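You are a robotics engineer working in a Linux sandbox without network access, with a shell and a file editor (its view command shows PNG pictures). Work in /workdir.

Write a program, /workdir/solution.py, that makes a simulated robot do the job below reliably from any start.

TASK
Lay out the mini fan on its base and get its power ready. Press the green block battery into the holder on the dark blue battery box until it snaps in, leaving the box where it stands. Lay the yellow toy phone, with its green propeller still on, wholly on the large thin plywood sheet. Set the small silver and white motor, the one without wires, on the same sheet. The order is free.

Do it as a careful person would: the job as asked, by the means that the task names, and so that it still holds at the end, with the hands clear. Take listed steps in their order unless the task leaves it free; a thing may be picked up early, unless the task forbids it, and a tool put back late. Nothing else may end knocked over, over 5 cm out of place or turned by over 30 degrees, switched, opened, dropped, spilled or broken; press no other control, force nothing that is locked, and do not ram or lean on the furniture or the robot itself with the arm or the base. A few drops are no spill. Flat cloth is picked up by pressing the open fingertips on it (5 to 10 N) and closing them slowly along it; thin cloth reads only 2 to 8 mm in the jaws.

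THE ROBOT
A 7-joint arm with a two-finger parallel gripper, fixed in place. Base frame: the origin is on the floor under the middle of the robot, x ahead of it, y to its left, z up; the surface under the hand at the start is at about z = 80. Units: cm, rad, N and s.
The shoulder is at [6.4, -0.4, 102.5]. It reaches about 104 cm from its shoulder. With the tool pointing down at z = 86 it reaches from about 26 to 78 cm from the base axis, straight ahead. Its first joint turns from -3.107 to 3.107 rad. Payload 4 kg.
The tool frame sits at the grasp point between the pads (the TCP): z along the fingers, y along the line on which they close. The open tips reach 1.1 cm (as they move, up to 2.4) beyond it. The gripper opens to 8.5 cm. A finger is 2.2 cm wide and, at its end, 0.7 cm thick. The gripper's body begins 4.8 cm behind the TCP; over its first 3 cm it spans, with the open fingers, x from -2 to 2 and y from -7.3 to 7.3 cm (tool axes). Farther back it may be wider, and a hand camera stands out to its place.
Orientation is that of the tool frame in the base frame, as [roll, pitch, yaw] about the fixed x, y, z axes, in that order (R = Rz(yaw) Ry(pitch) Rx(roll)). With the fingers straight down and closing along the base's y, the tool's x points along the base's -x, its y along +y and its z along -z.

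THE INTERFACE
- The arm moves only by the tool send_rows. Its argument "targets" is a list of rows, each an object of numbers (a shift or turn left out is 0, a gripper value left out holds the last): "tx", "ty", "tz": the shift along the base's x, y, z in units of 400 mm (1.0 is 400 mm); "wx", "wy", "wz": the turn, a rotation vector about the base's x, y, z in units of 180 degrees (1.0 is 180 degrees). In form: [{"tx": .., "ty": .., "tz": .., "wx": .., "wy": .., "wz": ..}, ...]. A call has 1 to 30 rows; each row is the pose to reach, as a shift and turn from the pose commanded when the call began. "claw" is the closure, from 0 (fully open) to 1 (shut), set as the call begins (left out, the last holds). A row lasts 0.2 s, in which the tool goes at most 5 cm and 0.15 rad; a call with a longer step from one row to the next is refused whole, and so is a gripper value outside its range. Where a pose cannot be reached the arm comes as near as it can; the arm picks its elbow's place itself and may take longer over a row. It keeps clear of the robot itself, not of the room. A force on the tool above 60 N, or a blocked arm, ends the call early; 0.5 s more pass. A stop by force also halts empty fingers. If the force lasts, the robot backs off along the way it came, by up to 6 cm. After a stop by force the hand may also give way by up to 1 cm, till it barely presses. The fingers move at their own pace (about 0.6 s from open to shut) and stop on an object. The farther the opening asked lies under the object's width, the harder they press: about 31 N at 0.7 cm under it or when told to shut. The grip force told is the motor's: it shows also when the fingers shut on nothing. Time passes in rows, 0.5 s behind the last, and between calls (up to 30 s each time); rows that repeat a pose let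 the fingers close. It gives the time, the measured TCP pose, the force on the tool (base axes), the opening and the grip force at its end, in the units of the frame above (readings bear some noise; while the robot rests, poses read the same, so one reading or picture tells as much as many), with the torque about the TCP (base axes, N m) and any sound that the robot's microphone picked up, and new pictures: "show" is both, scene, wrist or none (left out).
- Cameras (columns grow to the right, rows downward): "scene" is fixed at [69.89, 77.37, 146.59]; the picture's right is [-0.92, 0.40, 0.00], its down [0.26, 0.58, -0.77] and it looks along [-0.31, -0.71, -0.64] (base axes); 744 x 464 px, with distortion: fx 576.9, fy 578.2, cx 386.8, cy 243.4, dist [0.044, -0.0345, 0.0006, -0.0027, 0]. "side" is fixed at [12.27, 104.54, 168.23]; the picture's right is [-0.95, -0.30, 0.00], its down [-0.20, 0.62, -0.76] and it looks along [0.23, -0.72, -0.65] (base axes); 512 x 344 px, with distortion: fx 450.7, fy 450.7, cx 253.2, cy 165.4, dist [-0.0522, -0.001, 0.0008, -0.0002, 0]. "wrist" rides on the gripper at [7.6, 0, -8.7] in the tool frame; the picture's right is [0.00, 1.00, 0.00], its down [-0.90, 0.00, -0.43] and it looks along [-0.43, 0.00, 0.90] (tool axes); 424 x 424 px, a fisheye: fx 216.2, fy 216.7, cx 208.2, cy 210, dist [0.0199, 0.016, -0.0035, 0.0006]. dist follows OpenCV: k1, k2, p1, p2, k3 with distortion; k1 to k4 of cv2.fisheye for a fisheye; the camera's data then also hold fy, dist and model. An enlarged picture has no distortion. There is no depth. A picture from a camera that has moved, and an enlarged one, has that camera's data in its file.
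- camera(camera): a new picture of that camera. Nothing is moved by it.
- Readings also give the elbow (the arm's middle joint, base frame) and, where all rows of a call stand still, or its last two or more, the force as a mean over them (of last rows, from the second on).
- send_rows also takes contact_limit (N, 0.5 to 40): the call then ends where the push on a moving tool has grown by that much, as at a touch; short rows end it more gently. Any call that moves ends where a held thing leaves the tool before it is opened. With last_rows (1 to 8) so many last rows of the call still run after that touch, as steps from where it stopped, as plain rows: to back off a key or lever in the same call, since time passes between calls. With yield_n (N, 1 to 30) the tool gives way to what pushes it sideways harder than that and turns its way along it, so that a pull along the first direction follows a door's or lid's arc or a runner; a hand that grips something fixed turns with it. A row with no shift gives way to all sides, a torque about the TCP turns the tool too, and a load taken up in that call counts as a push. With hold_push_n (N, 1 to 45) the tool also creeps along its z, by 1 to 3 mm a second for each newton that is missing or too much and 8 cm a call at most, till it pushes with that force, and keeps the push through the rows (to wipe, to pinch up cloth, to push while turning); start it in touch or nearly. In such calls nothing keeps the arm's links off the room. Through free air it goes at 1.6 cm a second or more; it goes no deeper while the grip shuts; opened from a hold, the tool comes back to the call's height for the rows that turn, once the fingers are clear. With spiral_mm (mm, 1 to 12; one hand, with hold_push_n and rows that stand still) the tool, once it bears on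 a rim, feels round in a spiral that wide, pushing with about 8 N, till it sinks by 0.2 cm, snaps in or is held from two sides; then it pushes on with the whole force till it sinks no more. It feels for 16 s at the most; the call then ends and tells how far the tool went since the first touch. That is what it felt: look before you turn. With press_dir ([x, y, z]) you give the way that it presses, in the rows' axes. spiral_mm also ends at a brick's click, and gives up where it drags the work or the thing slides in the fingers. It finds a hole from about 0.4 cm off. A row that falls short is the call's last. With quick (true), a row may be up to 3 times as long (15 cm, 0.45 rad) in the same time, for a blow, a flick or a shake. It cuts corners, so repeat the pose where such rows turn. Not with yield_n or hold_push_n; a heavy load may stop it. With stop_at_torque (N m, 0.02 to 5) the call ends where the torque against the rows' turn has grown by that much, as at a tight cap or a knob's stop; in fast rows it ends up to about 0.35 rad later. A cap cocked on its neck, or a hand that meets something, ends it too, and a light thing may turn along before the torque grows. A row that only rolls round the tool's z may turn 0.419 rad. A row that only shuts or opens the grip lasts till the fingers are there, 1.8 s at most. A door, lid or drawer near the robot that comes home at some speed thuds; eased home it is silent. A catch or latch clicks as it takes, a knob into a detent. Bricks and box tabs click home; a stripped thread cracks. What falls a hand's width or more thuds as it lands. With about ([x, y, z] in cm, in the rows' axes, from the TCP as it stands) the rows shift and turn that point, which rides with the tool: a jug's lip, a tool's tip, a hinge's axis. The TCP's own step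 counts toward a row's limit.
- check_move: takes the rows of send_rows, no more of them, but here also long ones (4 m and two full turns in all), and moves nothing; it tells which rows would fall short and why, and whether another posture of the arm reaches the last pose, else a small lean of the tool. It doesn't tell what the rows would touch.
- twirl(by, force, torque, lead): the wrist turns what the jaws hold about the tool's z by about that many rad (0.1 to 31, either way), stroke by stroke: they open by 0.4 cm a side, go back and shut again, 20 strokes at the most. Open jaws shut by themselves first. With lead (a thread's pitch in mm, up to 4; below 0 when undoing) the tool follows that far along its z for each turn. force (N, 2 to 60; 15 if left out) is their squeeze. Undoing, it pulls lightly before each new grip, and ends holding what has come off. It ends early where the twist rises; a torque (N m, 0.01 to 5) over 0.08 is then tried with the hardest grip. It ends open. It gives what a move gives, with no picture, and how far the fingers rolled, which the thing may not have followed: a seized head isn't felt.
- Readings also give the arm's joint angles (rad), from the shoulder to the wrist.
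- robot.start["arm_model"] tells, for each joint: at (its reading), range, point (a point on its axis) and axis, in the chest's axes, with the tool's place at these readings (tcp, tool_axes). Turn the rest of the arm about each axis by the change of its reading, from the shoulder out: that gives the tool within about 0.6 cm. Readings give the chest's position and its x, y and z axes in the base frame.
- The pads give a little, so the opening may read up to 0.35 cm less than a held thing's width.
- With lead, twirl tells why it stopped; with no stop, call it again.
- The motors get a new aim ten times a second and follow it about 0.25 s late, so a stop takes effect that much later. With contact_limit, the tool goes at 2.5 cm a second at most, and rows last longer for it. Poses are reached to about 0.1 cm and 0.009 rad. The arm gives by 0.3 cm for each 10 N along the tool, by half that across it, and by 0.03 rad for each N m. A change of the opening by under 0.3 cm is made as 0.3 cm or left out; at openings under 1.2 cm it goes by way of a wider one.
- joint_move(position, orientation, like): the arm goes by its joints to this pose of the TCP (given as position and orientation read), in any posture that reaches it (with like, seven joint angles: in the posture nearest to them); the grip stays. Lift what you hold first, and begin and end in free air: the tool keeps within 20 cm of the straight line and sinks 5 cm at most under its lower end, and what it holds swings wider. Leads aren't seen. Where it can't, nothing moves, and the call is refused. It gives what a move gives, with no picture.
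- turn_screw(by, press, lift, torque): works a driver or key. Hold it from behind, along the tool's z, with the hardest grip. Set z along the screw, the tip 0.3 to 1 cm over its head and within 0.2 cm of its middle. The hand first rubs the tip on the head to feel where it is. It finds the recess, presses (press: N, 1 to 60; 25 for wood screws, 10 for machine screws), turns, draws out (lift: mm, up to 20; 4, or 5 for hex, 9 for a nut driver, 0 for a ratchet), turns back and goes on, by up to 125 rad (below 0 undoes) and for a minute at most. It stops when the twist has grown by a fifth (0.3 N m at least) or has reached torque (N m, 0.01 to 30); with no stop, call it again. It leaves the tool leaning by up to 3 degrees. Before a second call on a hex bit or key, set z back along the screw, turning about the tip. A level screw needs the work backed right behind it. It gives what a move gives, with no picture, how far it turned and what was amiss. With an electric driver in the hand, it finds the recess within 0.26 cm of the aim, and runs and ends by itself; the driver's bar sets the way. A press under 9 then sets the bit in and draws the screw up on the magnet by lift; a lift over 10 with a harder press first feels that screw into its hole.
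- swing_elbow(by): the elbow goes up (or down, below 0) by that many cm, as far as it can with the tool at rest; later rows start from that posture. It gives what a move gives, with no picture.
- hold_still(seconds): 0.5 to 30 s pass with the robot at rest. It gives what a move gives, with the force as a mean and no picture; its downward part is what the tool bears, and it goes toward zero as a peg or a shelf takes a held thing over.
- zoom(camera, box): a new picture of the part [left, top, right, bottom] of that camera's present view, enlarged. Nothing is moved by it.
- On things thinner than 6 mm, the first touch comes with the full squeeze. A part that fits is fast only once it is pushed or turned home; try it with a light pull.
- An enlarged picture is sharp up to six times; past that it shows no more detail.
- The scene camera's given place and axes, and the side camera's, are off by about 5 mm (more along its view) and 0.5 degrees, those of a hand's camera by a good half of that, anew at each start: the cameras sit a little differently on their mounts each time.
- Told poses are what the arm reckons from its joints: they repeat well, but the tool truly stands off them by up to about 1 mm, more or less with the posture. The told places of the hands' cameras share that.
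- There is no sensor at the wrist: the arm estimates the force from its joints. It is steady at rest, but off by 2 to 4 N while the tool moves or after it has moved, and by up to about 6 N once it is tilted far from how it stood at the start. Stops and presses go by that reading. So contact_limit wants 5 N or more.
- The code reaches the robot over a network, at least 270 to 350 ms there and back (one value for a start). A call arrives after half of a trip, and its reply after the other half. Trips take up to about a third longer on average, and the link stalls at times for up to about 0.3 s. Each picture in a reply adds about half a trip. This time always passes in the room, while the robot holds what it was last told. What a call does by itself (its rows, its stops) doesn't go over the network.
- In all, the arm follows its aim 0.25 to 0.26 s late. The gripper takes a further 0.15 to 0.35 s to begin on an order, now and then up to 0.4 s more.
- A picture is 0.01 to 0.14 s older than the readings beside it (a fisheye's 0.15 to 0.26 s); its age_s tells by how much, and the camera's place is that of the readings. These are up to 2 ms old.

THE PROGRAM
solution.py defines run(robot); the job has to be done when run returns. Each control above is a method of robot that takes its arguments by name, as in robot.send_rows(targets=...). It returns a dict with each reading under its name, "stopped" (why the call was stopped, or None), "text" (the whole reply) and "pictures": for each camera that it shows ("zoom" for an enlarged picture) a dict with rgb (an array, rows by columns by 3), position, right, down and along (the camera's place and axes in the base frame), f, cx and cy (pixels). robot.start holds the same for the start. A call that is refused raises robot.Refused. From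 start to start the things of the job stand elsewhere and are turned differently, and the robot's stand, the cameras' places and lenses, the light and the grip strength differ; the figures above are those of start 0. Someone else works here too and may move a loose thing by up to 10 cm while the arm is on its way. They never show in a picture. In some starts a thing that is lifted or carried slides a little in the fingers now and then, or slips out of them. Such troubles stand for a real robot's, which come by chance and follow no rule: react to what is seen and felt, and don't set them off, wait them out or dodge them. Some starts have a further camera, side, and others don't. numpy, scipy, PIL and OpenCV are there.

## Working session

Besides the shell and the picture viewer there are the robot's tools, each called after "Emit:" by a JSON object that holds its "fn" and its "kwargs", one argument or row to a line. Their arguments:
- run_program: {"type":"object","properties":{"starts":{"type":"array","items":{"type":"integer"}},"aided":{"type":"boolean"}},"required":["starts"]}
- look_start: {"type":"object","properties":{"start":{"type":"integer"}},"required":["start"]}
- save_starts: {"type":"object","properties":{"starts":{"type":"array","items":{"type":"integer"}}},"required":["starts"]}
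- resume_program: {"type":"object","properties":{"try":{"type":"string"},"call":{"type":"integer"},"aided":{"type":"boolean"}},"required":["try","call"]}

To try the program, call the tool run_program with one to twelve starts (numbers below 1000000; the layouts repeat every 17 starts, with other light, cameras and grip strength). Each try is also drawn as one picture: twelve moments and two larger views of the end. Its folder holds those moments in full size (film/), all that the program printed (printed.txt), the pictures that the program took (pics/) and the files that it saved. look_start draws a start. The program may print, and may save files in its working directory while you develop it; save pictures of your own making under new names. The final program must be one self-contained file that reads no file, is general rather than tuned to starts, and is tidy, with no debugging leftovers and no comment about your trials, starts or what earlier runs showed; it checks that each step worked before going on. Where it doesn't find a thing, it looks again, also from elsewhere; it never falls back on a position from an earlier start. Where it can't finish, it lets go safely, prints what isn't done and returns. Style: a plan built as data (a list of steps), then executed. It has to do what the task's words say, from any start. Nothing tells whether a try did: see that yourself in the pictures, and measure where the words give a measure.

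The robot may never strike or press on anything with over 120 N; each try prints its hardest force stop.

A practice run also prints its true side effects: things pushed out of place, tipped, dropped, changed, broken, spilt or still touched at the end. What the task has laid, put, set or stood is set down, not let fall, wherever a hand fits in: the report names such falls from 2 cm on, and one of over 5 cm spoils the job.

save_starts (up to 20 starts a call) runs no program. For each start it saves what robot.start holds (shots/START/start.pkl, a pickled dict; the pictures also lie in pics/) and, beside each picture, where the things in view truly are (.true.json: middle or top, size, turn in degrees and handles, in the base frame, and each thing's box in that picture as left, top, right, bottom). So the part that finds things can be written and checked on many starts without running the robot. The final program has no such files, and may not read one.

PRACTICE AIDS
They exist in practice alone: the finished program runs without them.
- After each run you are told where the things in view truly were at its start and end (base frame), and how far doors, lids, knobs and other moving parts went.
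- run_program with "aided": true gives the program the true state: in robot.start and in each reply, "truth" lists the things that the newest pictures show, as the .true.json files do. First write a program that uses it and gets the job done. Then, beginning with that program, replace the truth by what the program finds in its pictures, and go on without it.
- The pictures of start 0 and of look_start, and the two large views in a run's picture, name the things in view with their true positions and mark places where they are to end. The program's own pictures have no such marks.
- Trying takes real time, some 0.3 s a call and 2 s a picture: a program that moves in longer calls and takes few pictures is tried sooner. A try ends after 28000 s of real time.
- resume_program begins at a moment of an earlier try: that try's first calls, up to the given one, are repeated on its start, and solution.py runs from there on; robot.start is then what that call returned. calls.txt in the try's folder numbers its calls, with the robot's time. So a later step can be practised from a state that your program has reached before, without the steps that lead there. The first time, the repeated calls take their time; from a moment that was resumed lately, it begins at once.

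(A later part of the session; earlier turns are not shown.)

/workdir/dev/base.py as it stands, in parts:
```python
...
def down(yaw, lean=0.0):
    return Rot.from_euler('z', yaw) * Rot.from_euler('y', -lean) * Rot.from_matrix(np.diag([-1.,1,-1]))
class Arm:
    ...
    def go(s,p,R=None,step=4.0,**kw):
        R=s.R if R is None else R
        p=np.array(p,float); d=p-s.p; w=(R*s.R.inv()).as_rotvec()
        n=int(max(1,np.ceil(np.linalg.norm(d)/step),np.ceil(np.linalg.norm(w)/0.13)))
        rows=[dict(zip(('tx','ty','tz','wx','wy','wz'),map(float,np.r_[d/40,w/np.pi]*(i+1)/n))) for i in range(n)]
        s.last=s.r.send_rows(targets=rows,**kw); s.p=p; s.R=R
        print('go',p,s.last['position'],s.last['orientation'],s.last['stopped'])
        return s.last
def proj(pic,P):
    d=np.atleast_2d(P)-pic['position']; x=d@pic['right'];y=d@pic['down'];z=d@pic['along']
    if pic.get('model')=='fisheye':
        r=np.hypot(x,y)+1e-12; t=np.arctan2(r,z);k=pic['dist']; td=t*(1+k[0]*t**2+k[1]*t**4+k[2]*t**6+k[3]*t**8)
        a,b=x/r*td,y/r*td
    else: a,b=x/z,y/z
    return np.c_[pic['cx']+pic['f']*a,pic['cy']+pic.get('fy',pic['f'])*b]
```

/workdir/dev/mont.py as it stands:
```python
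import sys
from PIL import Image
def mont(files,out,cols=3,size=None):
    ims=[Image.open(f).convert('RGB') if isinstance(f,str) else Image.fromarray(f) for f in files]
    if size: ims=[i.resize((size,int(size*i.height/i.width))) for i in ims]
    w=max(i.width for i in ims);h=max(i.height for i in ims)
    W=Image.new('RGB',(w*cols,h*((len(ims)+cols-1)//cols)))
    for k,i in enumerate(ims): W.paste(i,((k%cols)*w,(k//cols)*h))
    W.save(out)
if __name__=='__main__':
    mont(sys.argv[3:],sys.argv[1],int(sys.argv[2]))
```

View /workdir/pics/a.png

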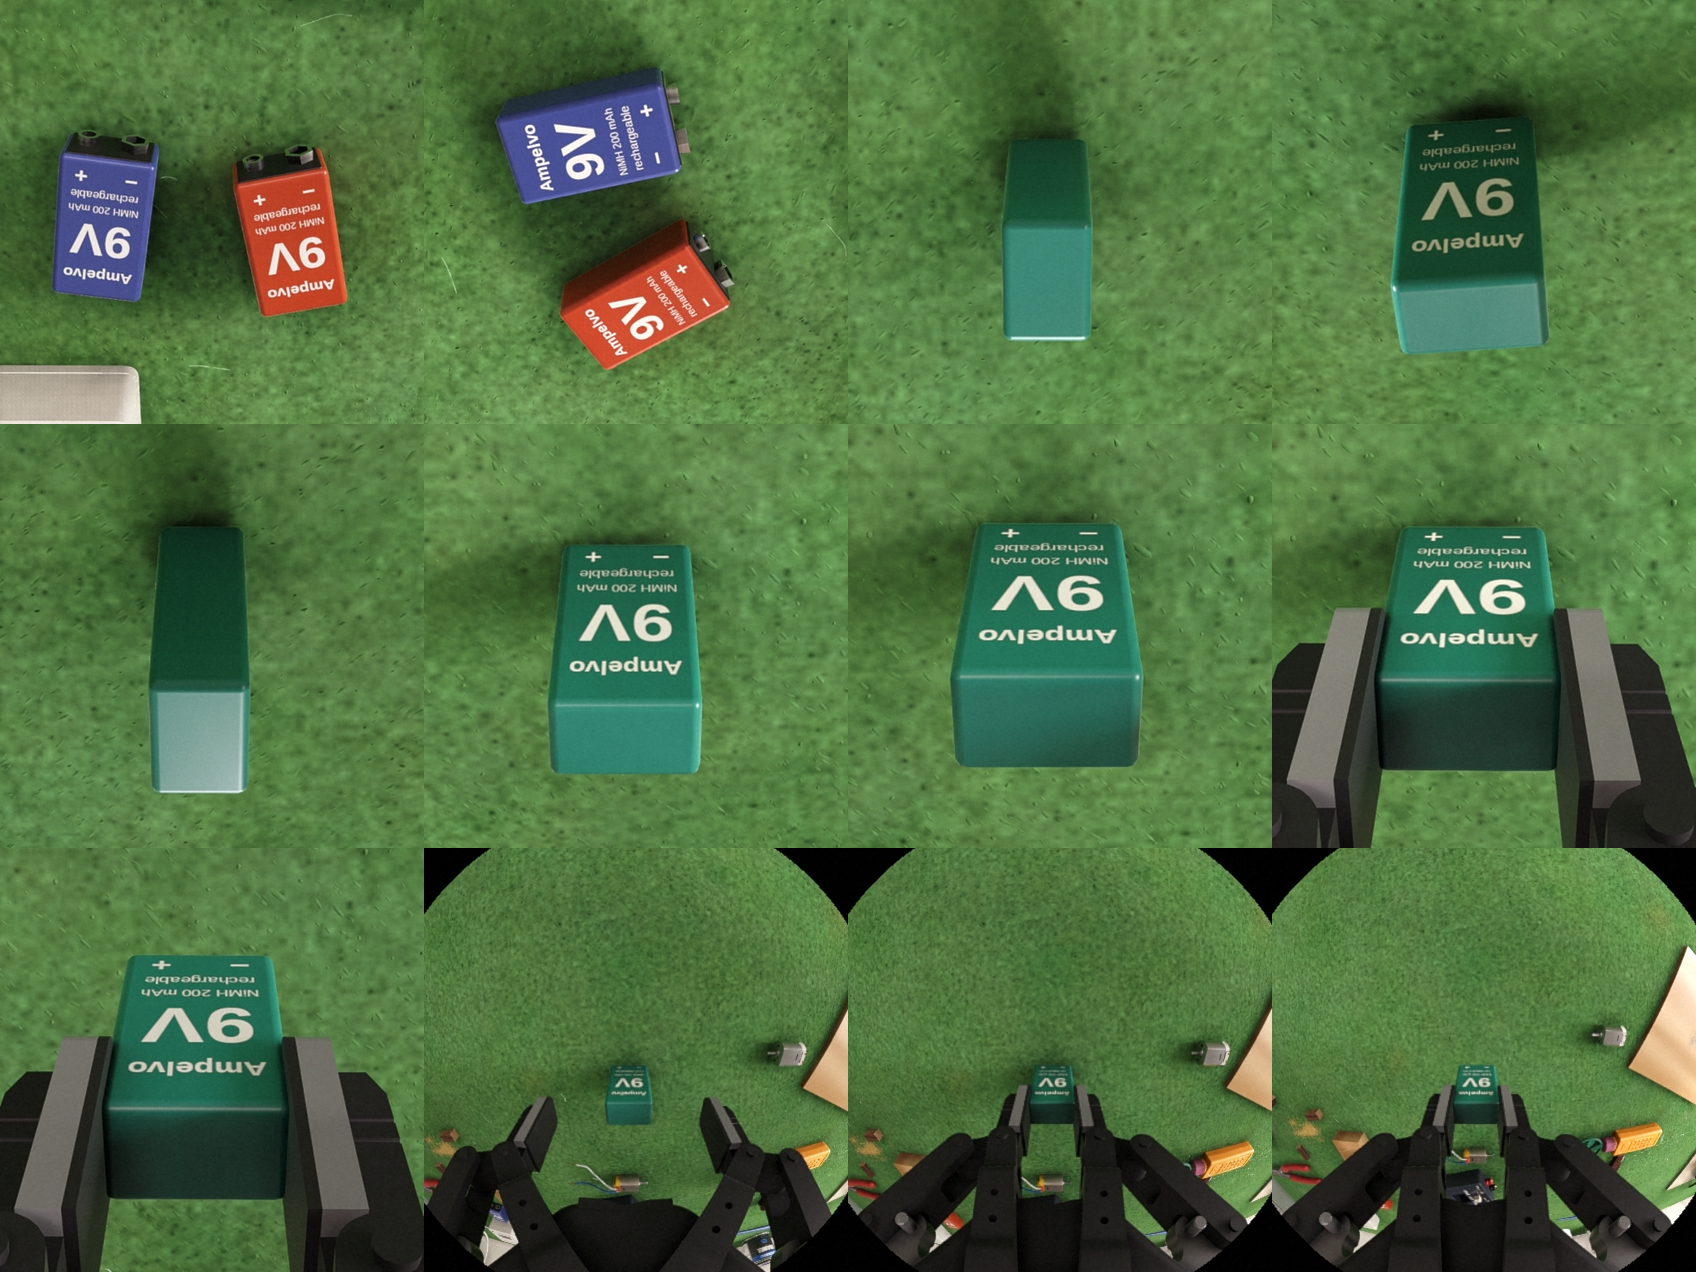

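```bash
cd /workdir && cat > dev/t1.py <<'E'
import sys; sys.path.insert(0,'dev')
from base import *
from mont import mont
out=pickle.load(open('runs/002_start0/out.pkl','rb'))
ims=[]
for r,z in out[:3]:
    pic=z['pictures']['zoom']
    th=np.radians(-160); ex=np.array([np.cos(th),np.sin(th),0]);ey=np.array([-np.sin(th),np.cos(th),0])
    g=(np.arange(560)-280)/70
    X,Y=np.meshgrid(g,-g)
    P=np.array([65.3,6.8,82.6])+X[...,None]*ex+Y[...,None]*ey
    uv=proj(pic,P.reshape(-1,3)).reshape(560,560,2).astype(np.float32)
    im=cv2.remap(pic['rgb'],uv[...,0],uv[...,1],cv2.INTER_CUBIC)
    im=(255*(im/255.)**0.7).astype(np.uint8)
    for k in range(0,560,70):
        im[k,::6]=(255,255,0); im[::6,k]=(255,255,0)
    ims.append(im)
mont(ims,'pics/a.png',3)
E
python3 dev/t1.py
```

```text
(no output)
```

View /workdir/pics/a.png

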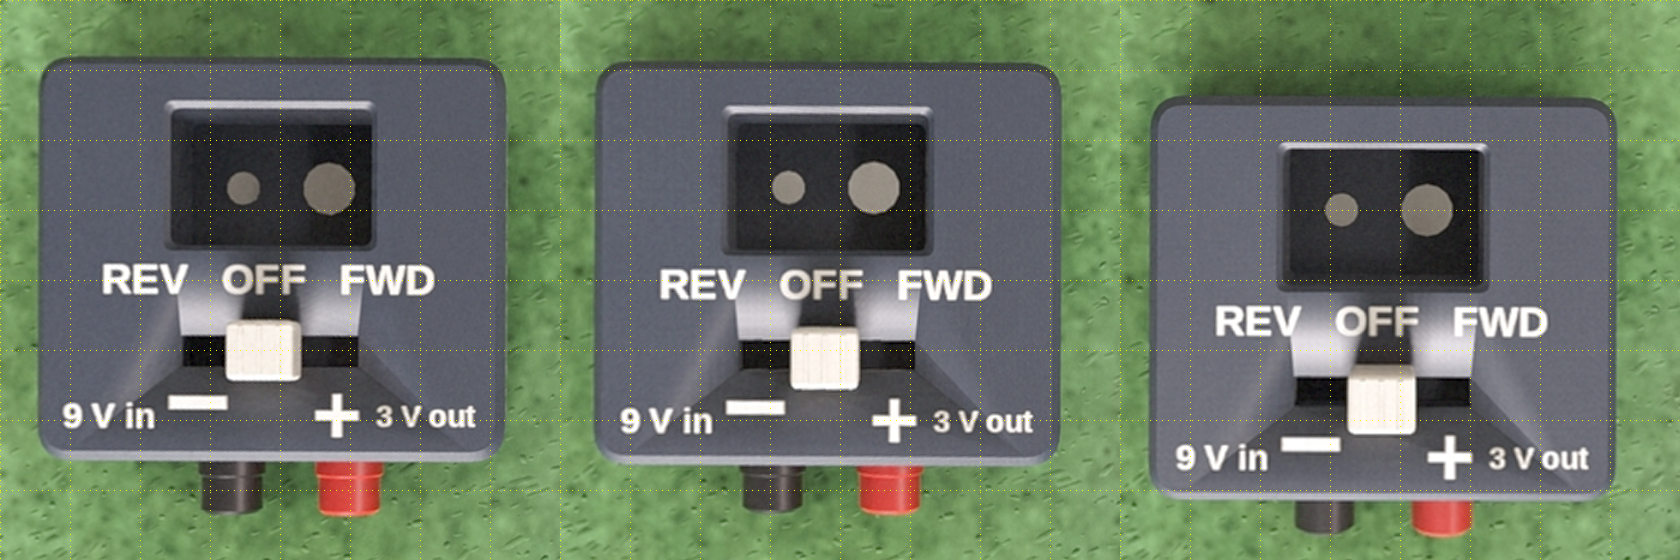

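```bash
cd /workdir && cat dev/base.py > solution.py; cat >> solution.py <<'E'
def run(robot):
    a=Arm(robot)
    def snap(P,half):
        pic=robot.camera(camera='wrist')['pictures']['wrist']; u,v=proj(pic,np.array(P))[0]
        z=robot.zoom(camera='wrist',box=[int(u-half),int(v-half),int(u+half),int(v+half)])
    def show(r): print({k:v for k,v in r.items() if k not in('text','pictures','truth','joint angles','elbow','chest axes','chest position')}); print('   TEXT', [l for l in r['text'].split('\n') if not l.startswith(('time_s','position','orient','wrist_f','torque','gripper','joint ang','elbow','chest'))])
    T={t['name']:t for t in robot.start['truth']}
    s0=abs(robot.start['position'][0]-43.06)<0.5
    first=abs(robot.start['pictures']['scene']['position'][0]-69.89)<0.01
    a.go([44,8,90],down(0))
    a.go([44,8,85.6],down(0))
    r=robot.send_rows(targets=[{}]*2,claw=1.0)
    a.go([44,8,90])
    c=robot.check_move(targets=[{'tx':0.5,'wz':-70/180},{'tx':0.5,'wz':-170/180},{'tx':1.1}]); print(c)
    yaw=np.radians(110)
    a.go([65.69,5.72,90],down(yaw))
    a.go([65.69,5.72,88.7])
    snap([65.69,5.72,83],50)
    r=robot.hold_still(seconds=0.5); show(r)
    r=robot.send_rows(targets=[{'tz':-0.2*(i+1)/40} for i in range(15)],contact_limit=6); show(r)
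    snap([65.69,5.72,83],50)
    for F in (10,20,30,40):
        r=robot.send_rows(targets=[{}]*10,hold_push_n=F); show(r)
    snap([65.69,5.72,83],50)
    r=robot.send_rows(targets=[{'tz':0.1*(i+1)/40} for i in range(15)],contact_limit=8); show(r)
    r=robot.send_rows(targets=[{}]*3,claw=0.4); show(r)
    r=robot.send_rows(targets=[{'tz':3/40}],show='both'); show(r)
    print(r['truth'])
E
```

```text
(no output)
```

Emit:
{"fn": "run_program", "kwargs": {
  "starts": [0],
  "aided": true
}}

```text
start 0: the program ran to its end; ended at 38 s after 22 calls; force stops 0; side effects: none; picture: runs/004_start0/film.png
truly, at the start (base frame, cm): battery box middle [65.3, 6.8, 81.3], turned -160.0 degrees; toy phone bottle middle [56.8, 29.7, 81.0], turned 87.0 degrees; plywood sheet middle [42.2, 36.3, 80.3], turned -111.0 degrees; spare motor middle [42.0, 20.8, 80.8], turned -90.0 degrees; rechargeable block battery middle [44.0, 8.0, 82.4], turned -90.0 degrees; wood offcut middle [53.0, -14.0, 80.5], turned -75.0 degrees; sawn pine block middle [60.0, -8.5, 81.0], turned 5.0 degrees; wood offcut middle [51.5, -23.0, 80.5], turned -35.0 degrees; wired motor middle [57.5, 7.7, 80.8], turned 90.0 degrees; battery box switch middle [64.9, 8.0, 83.0], slid to -0.0 (shut 0.0, open 0.8); wood offcut middle [62.5, -22.0, 80.4], turned 5.0 degrees; red push-in terminal middle [63.4, 9.4, 80.9], turned to 0.0 degrees (shut 0.0, open 90.0); sanding block middle [56.0, -33.0, 81.5], turned -10.0 degrees; black push-in terminal middle [65.1, 10.0, 80.9], turned to -0.0 degrees (shut 0.0, open 90.0); rechargeable block battery middle [72.3, -9.5, 80.8], turned -78.0 degrees; rechargeable block battery middle [71.9, -14.8, 80.8], turned -98.0 degrees
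truly, at the end (base frame, cm): battery box middle [65.4, 6.8, 81.3], turned -159.0 degrees; toy phone bottle middle [56.8, 29.7, 81.0], turned 87.0 degrees; plywood sheet middle [42.2, 36.3, 80.3], turned -111.0 degrees; spare motor middle [42.0, 20.8, 80.8], turned -90.0 degrees; rechargeable block battery middle [65.8, 5.7, 83.8], turned 20.0 degrees; battery box switch middle [65.0, 8.0, 83.0], slid to 0.0 (shut 0.0, open 0.8); red push-in terminal middle [63.5, 9.4, 80.9], turned to 0.0 degrees (shut 0.0, open 90.0); black push-in terminal middle [65.2, 10.0, 80.9], turned to 0.0 degrees (shut 0.0, open 90.0); blue motor lead middle [58.3, 4.4, 80.9]; wired motor middle [57.5, 7.7, 80.8], turned 90.0 degrees; white motor lead middle [56.4, 4.8, 80.9]; sawn pine block middle [60.0, -8.5, 81.0], turned 5.0 degrees; rechargeable block battery middle [72.3, -9.5, 80.8], turned -78.0 degrees; ringed propeller middle [56.9, 21.7, 81.6], turned -90.0 degrees; stalked bottle cap middle [57.1, 23.6, 81.0], turned 89.0 degrees; rechargeable block battery middle [71.9, -14.8, 80.8], turned -98.0 degrees
truly, parts that move: battery box switch slides from 0 (shut) to 8 (open) mm: -0 at the start, -0 to -0 on the way, 0 at the end; red push-in terminal turns from 0 (shut) to 90 (open) degrees: 0 at the start, 0 to 0 on the way, 0 at the end; black push-in terminal turns from 0 (shut) to 90 (open) degrees: -0 at the start, -0 to -0 on the way, 0 at the end
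e': 0.0, "joints allow a turn about the tool's z of": [2.269, -4.712]}
   TEXT ["joints allow a turn about the tool's z of: [2.269, -4.712]"]
[{'name': 'battery box', 'centre': [65.4, 6.8, 81.3], 'size': [6.6, 5.7, 2.6], 'yaw': -159.0, 'tilt': 0, 'foot_top_z': [80.0, 82.6]}, {'name': 'toy phone bottle', 'centre': [56.8, 29.7, 81.0], 'size': [2.1, 3.4, 9.6], 'yaw': 87.0, 'tilt': 90, 'foot_top_z': [80.0, 82.1]}, {'name': 'plywood sheet', 'centre': [42.2, 36.3, 80.3], 'size': [20.0, 15.0, 0.6], 'yaw': -111.0, 'tilt': 0, 'foot_top_z': [80.0, 80.6]}, {'name': 'spare motor', 'centre': [42.0, 20.8, 80.8], 'size': [1.6, 2.0, 2.9], 'yaw': -90.0, 'tilt': 90, 'foot_top_z': [80.0, 81.6]}, {'name': 'rechargeable block battery', 'centre': [65.8, 5.7, 83.8], 'size': [2.6, 1.7, 4.8], 'yaw': 20.0, 'tilt': 0, 'foot_top_z': [81.4, 86.2]}, {'name': 'battery box switch', 'centre': [65.0, 8.0, 83.0], 'moves': 'slides', 'axis': [-0.94, -0.35, 0.0], 'now': 0.0, 'shut_open': [0.0, 0.8]}, {'name': 'red push-in terminal', 'centre': [63.5, 9.4, 80.9], 'moves': 'turns', 'axis': [-0.35, 0.94, 0.0], 'pivot': [63.6, 9.1, 80.9], 'now': 0.0, 'shut_open': [0.0, 90.0]}, {'name': 'black push-in terminal', 'centre': [65.2, 10.0, 80.9], 'moves': 'turns', 'axis': [-0.35, 0.94, 0.0], 'pivot': [65.3, 9.8, 80.9], 'now': 0.0, 'shut_open': [0.0, 90.0]}, {'name': 'blue motor lead', 'centre': [58.3, 4.4, 80.9], 'corners': [[59.0, 2.1, 80.1], [57.8, 6.7, 81.7], [57.8, 6.7, 81.7], [59.0, 2.1, 80.1]], 'top_z': 81.8}, {'name': 'wired motor', 'centre': [57.5, 7.7, 80.8], 'size': [1.6, 2.0, 2.9], 'yaw': 90.0, 'tilt': 90, 'foot_top_z': [80.0, 81.6]}, {'name': 'white motor lead', 'centre': [56.4, 4.8, 80.9], 'corners': [[57.2, 6.7, 81.7], [57.2, 6.7, 81.7], [55.4, 2.9, 80.1], [55.4, 2.9, 80.1]], 'top_z': 81.8}, {'name': 'sawn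 pine block', 'centre': [60.0, -8.5, 81.0], 'size': [9.0, 4.5, 2.0], 'yaw': 5.0, 'tilt': 0, 'foot_top_z': [80.0, 82.0]}, {'name': 'rechargeable block battery', 'centre': [72.3, -9.5, 80.8], 'size': [2.6, 1.7, 4.8], 'yaw': -78.0, 'tilt': 90, 'foot_top_z': [80.0, 81.7]}, {'name': 'ringed propeller', 'centre': [56.9, 21.7, 81.6], 'size': [4.6, 4.5, 0.6], 'yaw': -90.0, 'tilt': 0, 'foot_top_z': [81.3, 81.9]}, {'name': 'stalked bottle cap', 'centre': [57.1, 23.6, 81.0], 'size': [2.0, 2.0, 4.6], 'yaw': 89.0, 'tilt': 90, 'foot_top_z': [80.0, 82.1]}, {'name': 'rechargeable block battery', 'centre': [71.9, -14.8, 80.8], 'size': [2.6, 1.7, 4.8], 'yaw': -98.0, 'tilt': 90, 'foot_top_z': [80.0, 81.7]}]
```

```bash
cd /workdir && cut -c1-900 runs/004_start0/printed.txt | head -12; python3 dev/mont.py pics/a.png 3 runs/004_start0/pics/*zoom.png
```

```text
go [44.  8. 90.] [43.95, 8.04, 89.96] [-3.14, 0.0, -3.14] None
go [44.   8.  85.6] [44.0, 7.99, 85.58] [-3.141, 0.0, 3.141] None
go [44.  8. 90.] [44.02, 7.98, 90.08] [-3.141, 0.002, -3.14] None
{'stopped': None, 'text': 'would fall short: row 1, 2, 3 (row 1: joint 6, 7 at its end (1 is at the shoulder); short by 7.9 cm and 0.471 rad; no clear posture reaches the last pose from here; it does with the tool turned by [0.0, -0.524, 0.0] rad about the base axes)', 'would fall short': 'row 1, 2, 3 (row 1: joint 6, 7 at its end (1 is at the shoulder); short by 7.9 cm and 0.471 rad; no clear posture reaches the last pose from here; it does with the tool turned by [0.0, -0.524, 0.0] rad about the base axes)', 'truth': [{'name': 'battery box', 'centre': [65.3, 6.8, 81.3], 'size': [6.6, 5.7, 2.6], 'yaw': -160.0, 'tilt': 0, 'foot_top_z': [80.0, 82.6]}, {'name': 'toy phone bottle', 'centre': [56.8, 29.7, 81.0], 'size': [2.1, 3.4, 9.6], 'yaw': 87.0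, 'tilt': 90, 'foot_top_z': [80.0, 82.1]}, {'name': 'plywood sheet', 'centre': [42.2, 36.3, 80.3], 'size': [20.0, 15.0, 0.6], 'yaw': -111.0, 'tilt
go [65.69  5.72 90.  ] [65.67, 5.72, 89.99] [-3.137, 0.0, -1.218] None
go [65.69  5.72 88.7 ] [65.69, 5.75, 88.66] [-3.14, -0.002, -1.219] None
{'stopped': None, 'time_s': 14.7, 'position': [65.69, 5.75, 88.66], 'orientation': [-3.14, -0.002, -1.219], 'wrist_force': [0.7, 1.6, 0.1], 'mean force': [0.72, 1.56, 0.07], 'torque': [-0.21, 0.12, -0.1], 'gripper_width': 2.6, 'gripper_force': 31.2}
   TEXT ['mean force: [0.72, 1.56, 0.07]']
{'stopped': "stopped in row 9: the force on the tool changed by as much as was asked; the commanded pose now lies on the row's line, as far along as the tool got", 'time_s': 17.3, 'position': [65.68, 5.72, 87.49], 'orientation': [3.142, -0.002, -1.219], 'wrist_force': [1.1, 1.6, 0.2], 'torque': [-0.17, 0.34, 0.12], 'gripper_width': 2.6, 'gripper_force': 30.3, "joints allow a turn about the tool's z of": [2.269, -4.887], 'stopped in row 9': "the force on the tool changed by as much as was asked; the commanded pose now lies on the row's line, as far along as the tool got"}
   TEXT ["joints allow a turn about the tool's z of: [2.269, -4.887]", "stopped in row 9: the force on the tool changed by as much as was asked; the commanded pose now lies on the row's line, as far along as the tool got"]
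{'stopped': None, 'time_s': 21.1, 'position': [65.7, 5.71, 87.43], 'orientation': [-3.14, 0.0, -1.218], 'wrist_force': [-2.0, 1.0, 9.8], 'mean force': [-1.74, 1.06, 8.81], 'torque': [-0.11, 0.45, 0.17], 'gripper_width': 2.6, 'gripper_force': 30.6, "joints allow a turn about the tool's z of": [2.269, -4.887]}
   TEXT ['mean force: [-1.74, 1.06, 8.81]', "joints allow a turn about the tool's z of: [2.269, -4.887]"]
```

```bash
cd /workdir && grep "^{'stopped" runs/004_start0/printed.txt | tail -n +3 | cut -c1-420; cat runs/004_start0/calls.txt | cut -c1-200 | tail -14
```

```text
{'stopped': "stopped in row 9: the force on the tool changed by as much as was asked; the commanded pose now lies on the row's line, as far along as the tool got", 'time_s': 17.3, 'position': [65.68, 5.72, 87.49], 'orientation': [3.142, -0.002, -1.219], 'wrist_force': [1.1, 1.6, 0.2], 'torque': [-0.17, 0.34, 0.12], 'gripper_width': 2.6, 'gripper_force': 30.3, "joints allow a turn about the tool's z of": [2.269, -4.88
{'stopped': None, 'time_s': 21.1, 'position': [65.7, 5.71, 87.43], 'orientation': [-3.14, 0.0, -1.218], 'wrist_force': [-2.0, 1.0, 9.8], 'mean force': [-1.74, 1.06, 8.81], 'torque': [-0.11, 0.45, 0.17], 'gripper_width': 2.6, 'gripper_force': 30.6, "joints allow a turn about the tool's z of": [2.269, -4.887]}
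{'stopped': None, 'time_s': 24.0, 'position': [65.73, 5.71, 86.98], 'orientation': [-3.14, 0.0, -1.218], 'wrist_force': [-4.0, 1.7, 19.2], 'mean force': [-3.46, 1.7, 16.85], 'torque': [-0.05, 0.68, -0.06], 'gripper_width': 2.6, 'gripper_force': 30.8, "joints allow a turn about the tool's z of": [2.269, -4.887], 'heard': 'snap'}
{'stopped': None, 'time_s': 26.8, 'position': [65.75, 5.71, 86.97], 'orientation': [-3.135, 0.0, -1.218], 'wrist_force': [-5.1, 1.4, 29.2], 'mean force': [-5.38, 1.45, 28.36], 'torque': [-0.04, 0.74, -0.07], 'gripper_width': 2.6, 'gripper_force': 31.4, "joints allow a turn about the tool's z of": [2.269, -4.887]}
{'stopped': None, 'time_s': 29.6, 'position': [65.77, 5.71, 86.84], 'orientation': [-3.129, -0.002, -1.218], 'wrist_force': [-9.0, 1.5, 39.1], 'mean force': [-8.83, 1.46, 38.21], 'torque': [-0.11, 0.76, -0.07], 'gripper_width': 2.6, 'gripper_force': 30.9, "joints allow a turn about the tool's z of": [2.443, -4.887]}
{'stopped': None, 'time_s': 34.4, 'position': [65.82, 5.72, 86.84], 'orientation': [-3.131, -0.004, -1.218], 'wrist_force': [-2.4, 1.2, 17.3], 'torque': [-0.07, 0.42, -0.06], 'gripper_width': 2.6, 'gripper_force': 30.7, "joints allow a turn about the tool's z of": [2.269, -4.887]}
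{'stopped': None, 'time_s': 36.7, 'position': [65.87, 5.67, 86.85], 'orientation': [-3.133, -0.001, -1.218], 'wrist_force': [1.5, 1.7, 0.3], 'mean force': [1.31, 1.69, 0.22], 'torque': [-0.11, 0.21, -0.12], 'gripper_width': 5.08, 'gripper_force': 0.0, "joints allow a turn about the tool's z of": [2.269, -4.887]}
{'stopped': None, 'time_s': 37.8, 'position': [65.69, 5.66, 88.71], 'orientation': [3.138, -0.003, -1.218], 'wrist_force': [1.2, 2.5, -1.5], 'torque': [-0.25, 0.24, -0.04], 'gripper_width': 5.08, 'gripper_force': 0.0, "joints allow a turn about the tool's z of": [2.269, -4.712]}
9 13.2 s zoom
10 14.7 s hold_still
11 17.3 s send_rows
12 17.6 s camera
13 18.1 s zoom
14 21.1 s send_rows
15 24.0 s send_rows
16 26.8 s send_rows
17 29.6 s send_rows
18 29.9 s camera
19 30.4 s zoom
20 34.4 s send_rows
21 36.7 s send_rows
22 37.8 s send_rows
```

View /workdir/pics/a.png

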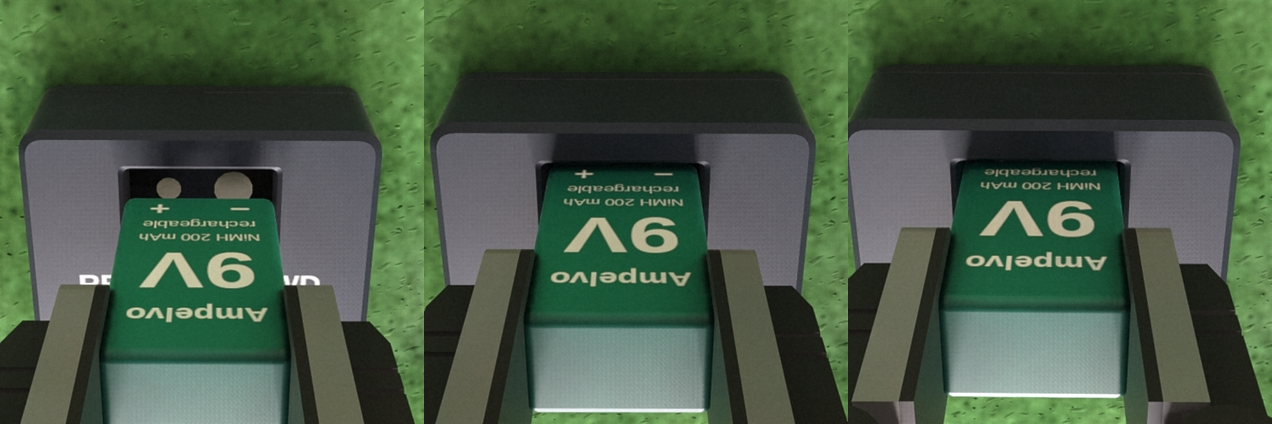

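```bash
cd /workdir && python3 - <<'E'
s=open('solution.py').read()
s=s.replace("""    a.go([44,8,90],down(0))
    a.go([44,8,85.6],down(0))""","""    a.go([44,8,100],down(1.57))
    a.go([44,8,90],down(np.pi))
    a.go([44,8,85.6],down(np.pi))""")
s=s.replace("    c=robot.check_move(targets=[{'tx':0.5,'wz':-70/180},{'tx':0.5,'wz':-170/180},{'tx':1.1}]); print(c)\n","")
s=s.replace("print(r['truth'])","")
s=s.replace("; print('   TEXT'","#")
s=s.replace("'chest position')","""'chest position',"joints allow a turn about the tool's z of",'torque')""")
s=s.replace("(10,20,30,40)","(10,14,18,22,30,40)")
open('solution.py','w').write(s)
E
```

```text
(no output)
```

Emit:
{"fn": "run_program", "kwargs": {
  "starts": [0],
  "aided": true
}}

```text
start 0: the program ran to its end; ended at 47 s after 24 calls; force stops 0; side effects: none; picture: runs/005_start0/film.png
truly, at the start (base frame, cm): battery box middle [65.3, 6.8, 81.3], turned -160.0 degrees; toy phone bottle middle [56.8, 29.7, 81.0], turned 87.0 degrees; plywood sheet middle [42.2, 36.3, 80.3], turned -111.0 degrees; spare motor middle [42.0, 20.8, 80.8], turned -90.0 degrees; rechargeable block battery middle [44.0, 8.0, 82.4], turned -90.0 degrees; wood offcut middle [53.0, -14.0, 80.5], turned -75.0 degrees; sawn pine block middle [60.0, -8.5, 81.0], turned 5.0 degrees; wood offcut middle [51.5, -23.0, 80.5], turned -35.0 degrees; wired motor middle [57.5, 7.7, 80.8], turned 90.0 degrees; battery box switch middle [64.9, 8.0, 83.0], slid to -0.0 (shut 0.0, open 0.8); wood offcut middle [62.5, -22.0, 80.4], turned 5.0 degrees; red push-in terminal middle [63.4, 9.4, 80.9], turned to 0.0 degrees (shut 0.0, open 90.0); sanding block middle [56.0, -33.0, 81.5], turned -10.0 degrees; black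 push-in terminal middle [65.1, 10.0, 80.9], turned to -0.0 degrees (shut 0.0, open 90.0); rechargeable block battery middle [72.3, -9.5, 80.8], turned -78.0 degrees; rechargeable block battery middle [71.9, -14.8, 80.8], turned -98.0 degrees
truly, at the end (base frame, cm): battery box middle [65.5, 6.8, 81.3], turned -159.0 degrees; toy phone bottle middle [56.8, 29.7, 81.0], turned 87.0 degrees; plywood sheet middle [42.2, 36.3, 80.3], turned -111.0 degrees; spare motor middle [42.0, 20.8, 80.8], turned -90.0 degrees; rechargeable block battery middle [66.0, 5.7, 83.8], turned -160.0 degrees; battery box switch middle [65.1, 8.0, 83.0], slid to 0.0 (shut 0.0, open 0.8); red push-in terminal middle [63.6, 9.4, 80.9], turned to 0.0 degrees (shut 0.0, open 90.0); black push-in terminal middle [65.3, 10.0, 80.9], turned to 0.0 degrees (shut 0.0, open 90.0); blue motor lead middle [58.3, 4.4, 80.9]; wired motor middle [57.5, 7.7, 80.8], turned 90.0 degrees; white motor lead middle [56.4, 4.8, 80.9]; sawn pine block middle [60.0, -8.5, 81.0], turned 5.0 degrees; rechargeable block battery middle [72.3, -9.5, 80.8], turned -78.0 degrees; ringed propeller middle [56.9, 21.7, 81.6], turned -90.0 degrees; stalked bottle cap middle [57.1, 23.6, 81.0], turned 89.0 degrees; rechargeable block battery middle [71.9, -14.8, 80.8], turned -98.0 degrees
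truly, parts that move: battery box switch slides from 0 (shut) to 8 (open) mm: -0 at the start, -0 to -0 on the way, 0 at the end; red push-in terminal turns from 0 (shut) to 90 (open) degrees: 0 at the start, 0 to 0 on the way, 0 at the end; black push-in terminal turns from 0 (shut) to 90 (open) degrees: -0 at the start, -0 to -0 on the way, 0 at the end
mean force': [1.13, 1.54, -1.13], 'gripper_width': 2.6, 'gripper_force': 30.4}
{'stopped': "stopped in row 9: the force on the tool changed by as much as was asked; the commanded pose now lies on the row's line, as far along as the tool got", 'time_s': 20.3, 'position': [65.65, 5.69, 87.47], 'orientation': [-3.142, 0.004, -1.22], 'wrist_force': [0.3, 1.3, -1.3], 'gripper_width': 2.6, 'gripper_force': 31.1, 'stopped in row 9': "the force on the tool changed by as much as was asked; the commanded pose now lies on the row's line, as far along as the tool got"}
{'stopped': None, 'time_s': 24.2, 'position': [65.71, 5.68, 86.97], 'orientation': [-3.14, 0.004, -1.22], 'wrist_force': [-1.6, 1.8, 7.4], 'mean force': [-1.74, 1.53, 6.97], 'gripper_width': 2.6, 'gripper_force': 30.8, 'heard': 'snap'}
{'stopped': None, 'time_s': 27.0, 'position': [65.73, 5.68, 86.97], 'orientation': [-3.14, 0.004, -1.22], 'wrist_force': [-3.2, 1.7, 13.6], 'mean force': [-3.18, 1.71, 12.94], 'gripper_width': 2.6, 'gripper_force': 30.2}
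{'stopped': None, 'time_s': 29.8, 'position': [65.74, 5.69, 86.97], 'orientation': [-3.138, 0.004, -1.22], 'wrist_force': [-2.6, 1.4, 17.7], 'mean force': [-2.6, 1.41, 17.26], 'gripper_width': 2.6, 'gripper_force': 30.9}
{'stopped': None, 'time_s': 32.6, 'position': [65.77, 5.73, 86.94], 'orientation': [-3.136, 0.002, -1.22], 'wrist_force': [-3.9, 1.5, 22.1], 'mean force': [-3.65, 1.43, 21.18], 'gripper_width': 2.6, 'gripper_force': 31.0}
{'stopped': None, 'time_s': 35.4, 'position': [65.8, 5.74, 86.93], 'orientation': [-3.134, 0.002, -1.22], 'wrist_force': [-6.4, 1.4, 29.6], 'mean force': [-6.27, 1.41, 28.8], 'gripper_width': 2.6, 'gripper_force': 30.7}
{'stopped': None, 'time_s': 38.2, 'position': [65.84, 5.68, 86.24], 'orientation': [-3.131, -0.002, -1.22], 'wrist_force': [-7.7, 0.4, 35.0], 'mean force': [-8.77, 0.94, 36.15], 'gripper_width': 2.6, 'gripper_force': 30.6}
{'stopped': None, 'time_s': 42.9, 'position': [65.86, 5.69, 86.24], 'orientation': [-3.131, -0.002, -1.218], 'wrist_force': [-0.8, 0.3, 12.1], 'gripper_width': 2.6, 'gripper_force': 30.5}
{'stopped': None, 'time_s': 45.4, 'position': [65.96, 5.7, 86.24], 'orientation': [-3.131, -0.002, -1.218], 'wrist_force': [0.6, 2.4, -1.2], 'mean force': [0.52, 2.3, -1.26], 'gripper_width': 5.08, 'gripper_force': 0.1}
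{'stopped': None, 'time_s': 46.4, 'position': [65.68, 5.7, 88.23], 'orientation': [3.138, -0.002, -1.218], 'wrist_force': [0.6, 2.4, -1.3], 'gripper_width': 5.08, 'gripper_force': 0.0}
```

```bash
cd /workdir && grep "^{'stopped" runs/005_start0/printed.txt | cut -c1-300; python3 dev/mont.py pics/a.png 3 runs/005_start0/pics/*zoom.png
```

```text
{'stopped': None, 'time_s': 17.7, 'position': [65.67, 5.73, 88.72], 'orientation': [-3.14, 0.004, -1.22], 'wrist_force': [1.2, 1.5, -1.1], 'mean force': [1.13, 1.54, -1.13], 'gripper_width': 2.6, 'gripper_force': 30.4}
{'stopped': "stopped in row 9: the force on the tool changed by as much as was asked; the commanded pose now lies on the row's line, as far along as the tool got", 'time_s': 20.3, 'position': [65.65, 5.69, 87.47], 'orientation': [-3.142, 0.004, -1.22], 'wrist_force': [0.3, 1.3, -1.3], 'gripper_width
{'stopped': None, 'time_s': 24.2, 'position': [65.71, 5.68, 86.97], 'orientation': [-3.14, 0.004, -1.22], 'wrist_force': [-1.6, 1.8, 7.4], 'mean force': [-1.74, 1.53, 6.97], 'gripper_width': 2.6, 'gripper_force': 30.8, 'heard': 'snap'}
{'stopped': None, 'time_s': 27.0, 'position': [65.73, 5.68, 86.97], 'orientation': [-3.14, 0.004, -1.22], 'wrist_force': [-3.2, 1.7, 13.6], 'mean force': [-3.18, 1.71, 12.94], 'gripper_width': 2.6, 'gripper_force': 30.2}
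{'stopped': None, 'time_s': 29.8, 'position': [65.74, 5.69, 86.97], 'orientation': [-3.138, 0.004, -1.22], 'wrist_force': [-2.6, 1.4, 17.7], 'mean force': [-2.6, 1.41, 17.26], 'gripper_width': 2.6, 'gripper_force': 30.9}
{'stopped': None, 'time_s': 32.6, 'position': [65.77, 5.73, 86.94], 'orientation': [-3.136, 0.002, -1.22], 'wrist_force': [-3.9, 1.5, 22.1], 'mean force': [-3.65, 1.43, 21.18], 'gripper_width': 2.6, 'gripper_force': 31.0}
{'stopped': None, 'time_s': 35.4, 'position': [65.8, 5.74, 86.93], 'orientation': [-3.134, 0.002, -1.22], 'wrist_force': [-6.4, 1.4, 29.6], 'mean force': [-6.27, 1.41, 28.8], 'gripper_width': 2.6, 'gripper_force': 30.7}
{'stopped': None, 'time_s': 38.2, 'position': [65.84, 5.68, 86.24], 'orientation': [-3.131, -0.002, -1.22], 'wrist_force': [-7.7, 0.4, 35.0], 'mean force': [-8.77, 0.94, 36.15], 'gripper_width': 2.6, 'gripper_force': 30.6}
{'stopped': None, 'time_s': 42.9, 'position': [65.86, 5.69, 86.24], 'orientation': [-3.131, -0.002, -1.218], 'wrist_force': [-0.8, 0.3, 12.1], 'gripper_width': 2.6, 'gripper_force': 30.5}
{'stopped': None, 'time_s': 45.4, 'position': [65.96, 5.7, 86.24], 'orientation': [-3.131, -0.002, -1.218], 'wrist_force': [0.6, 2.4, -1.2], 'mean force': [0.52, 2.3, -1.26], 'gripper_width': 5.08, 'gripper_force': 0.1}
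{'stopped': None, 'time_s': 46.4, 'position': [65.68, 5.7, 88.23], 'orientation': [3.138, -0.002, -1.218], 'wrist_force': [0.6, 2.4, -1.3], 'gripper_width': 5.08, 'gripper_force': 0.0}
```

```bash
cd /workdir && python3 - <<'E'
import pickle,numpy as np
for s in range(17):
    d=pickle.load(open(f'shots/{s}/start.pkl','rb'))
    print(s,d['joint angles'],d['elbow'],d['position'],d['pictures']['wrist']['f'],d['pictures']['wrist']['dist'], d['pictures']['wrist']['rgb'].shape)
from PIL import Image
a=Image.open('shots/12/pics/000_scene.png').crop((0,0,420,260)).resize((1260,780),Image.LANCZOS)
b=Image.open('shots/16/pics/000_scene.png').crop((60,0,480,220)).resize((1260,660),Image.LANCZOS)
W=Image.new('RGB',(1260,1440));W.paste(a,(0,0));W.paste(b,(0,780));W.save('pics/a.png')
E
```

```text
0 [0.827, 0.511, 1.698, 1.492, -0.511, 1.702, -2.325] [21.21, 14.7, 138.9] [43.06, -7.65, 111.73] 216.2 [ 0.0199  0.016  -0.0035  0.0006] (424, 424, 3)
1 [1.227, 0.089, 0.002, 1.506, 0.0, 1.545, 1.916] [7.81, 3.4, 144.4] [17.82, 33.17, 112.68] 216.2 [ 0.0199  0.016  -0.0035  0.0006] (424, 424, 3)
2 [0.213, 0.126, 0.569, 1.489, -0.068, 1.546, -2.789] [11.6, 0.58, 144.2] [41.33, -9.72, 112.4] 216.2 [ 0.0199  0.016  -0.0035  0.0006] (424, 424, 3)
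3 [0.654, 0.23, -0.016, 1.34, 0.003, 1.571, 2.473] [13.99, 5.4, 143.39] [38.19, 25.45, 112.53] 216.2 [ 0.0199  0.016  -0.0035  0.0006] (424, 424, 3)
4 [0.785, 0.253, -0.059, 1.419, 0.016, 1.47, 2.297] [13.8, 7.0, 143.19] [34.12, 30.85, 109.12] 216.2 [ 0.0199  0.016  -0.0035  0.0006] (424, 424, 3)
5 [-0.813, 0.569, -1.497, 1.379, 0.572, 1.691, 2.552] [20.4, -16.89, 138.3] [45.98, 1.02, 111.46] 216.2 [ 0.0199  0.016  -0.0035  0.0006] (424, 424, 3)
6 [-0.59, 0.41, -1.136, 1.487, 0.372, 1.48, 2.595] [18.99, -9.8, 141.31] [45.42, 7.06, 107.75] 216.2 [ 0.0199  0.016  -0.0035  0.0006] (424, 424, 3)
7 [2.131, -0.646, 1.436, 1.595, 0.641, 1.632, 2.461] [20.11, -20.51, 136.51] [44.12, -0.3, 107.79] 216.2 [ 0.0199  0.016  -0.0035  0.0006] (424, 424, 3)
8 [-0.391, 0.618, -0.951, 1.377, 0.501, 1.398, 2.587] [27.8, -9.9, 137.11] [53.88, 6.94, 100.99] 216.2 [ 0.0199  0.016  -0.0035  0.0006] (424, 424, 3)
9 [-0.154, 0.239, -0.724, 1.627, 0.162, 1.335, 2.546] [15.4, -2.2, 143.49] [40.36, 15.55, 105.3] 216.2 [ 0.0199  0.016  -0.0035  0.0006] (424, 424, 3)
10 [1.093, 0.284, -0.026, 1.393, 0.009, 1.466, 2.023] [11.91, 10.21, 142.89] [24.97, 38.56, 108.58] 216.2 [ 0.0199  0.016  -0.0035  0.0006] (424, 424, 3)
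11 [0.717, 0.239, -0.019, 1.386, 0.005, 1.517, 2.403] [13.9, 6.21, 143.41] [36.69, 27.76, 110.7] 216.2 [ 0.0199  0.016  -0.0035  0.0006] (424, 424, 3)
12 [0.272, 0.478, -0.408, 1.285, 0.187, 1.415, 2.473] [24.61, 4.59, 140.0] [48.57, 24.36, 104.28] 216.2 [ 0.0199  0.016  -0.0035  0.0006] (424, 424, 3)
13 [-0.253, 0.41, -0.909, 1.435, 0.321, 1.452, 2.489] [21.6, -4.8, 141.28] [46.01, 14.65, 106.8] 216.2 [ 0.0199  0.016  -0.0035  0.0006] (424, 424, 3)
14 [-0.042, 0.213, 0.309, 1.466, -0.065, 1.475, -2.791] [15.0, -1.01, 143.61] [44.64, -11.07, 109.52] 216.2 [ 0.0199  0.016  -0.0035  0.0006] (424, 424, 3)
15 [0.492, 0.239, -0.197, 1.374, 0.047, 1.532, 2.456] [14.89, 4.2, 143.4] [38.85, 24.61, 111.29] 216.2 [ 0.0199  0.016  -0.0035  0.0006] (424, 424, 3)
16 [0.3, 0.258, -0.426, 1.408, 0.106, 1.496, 2.421] [16.18, 2.5, 143.21] [39.37, 23.74, 110.04] 216.2 [ 0.0199  0.016  -0.0035  0.0006] (424, 424, 3)
```

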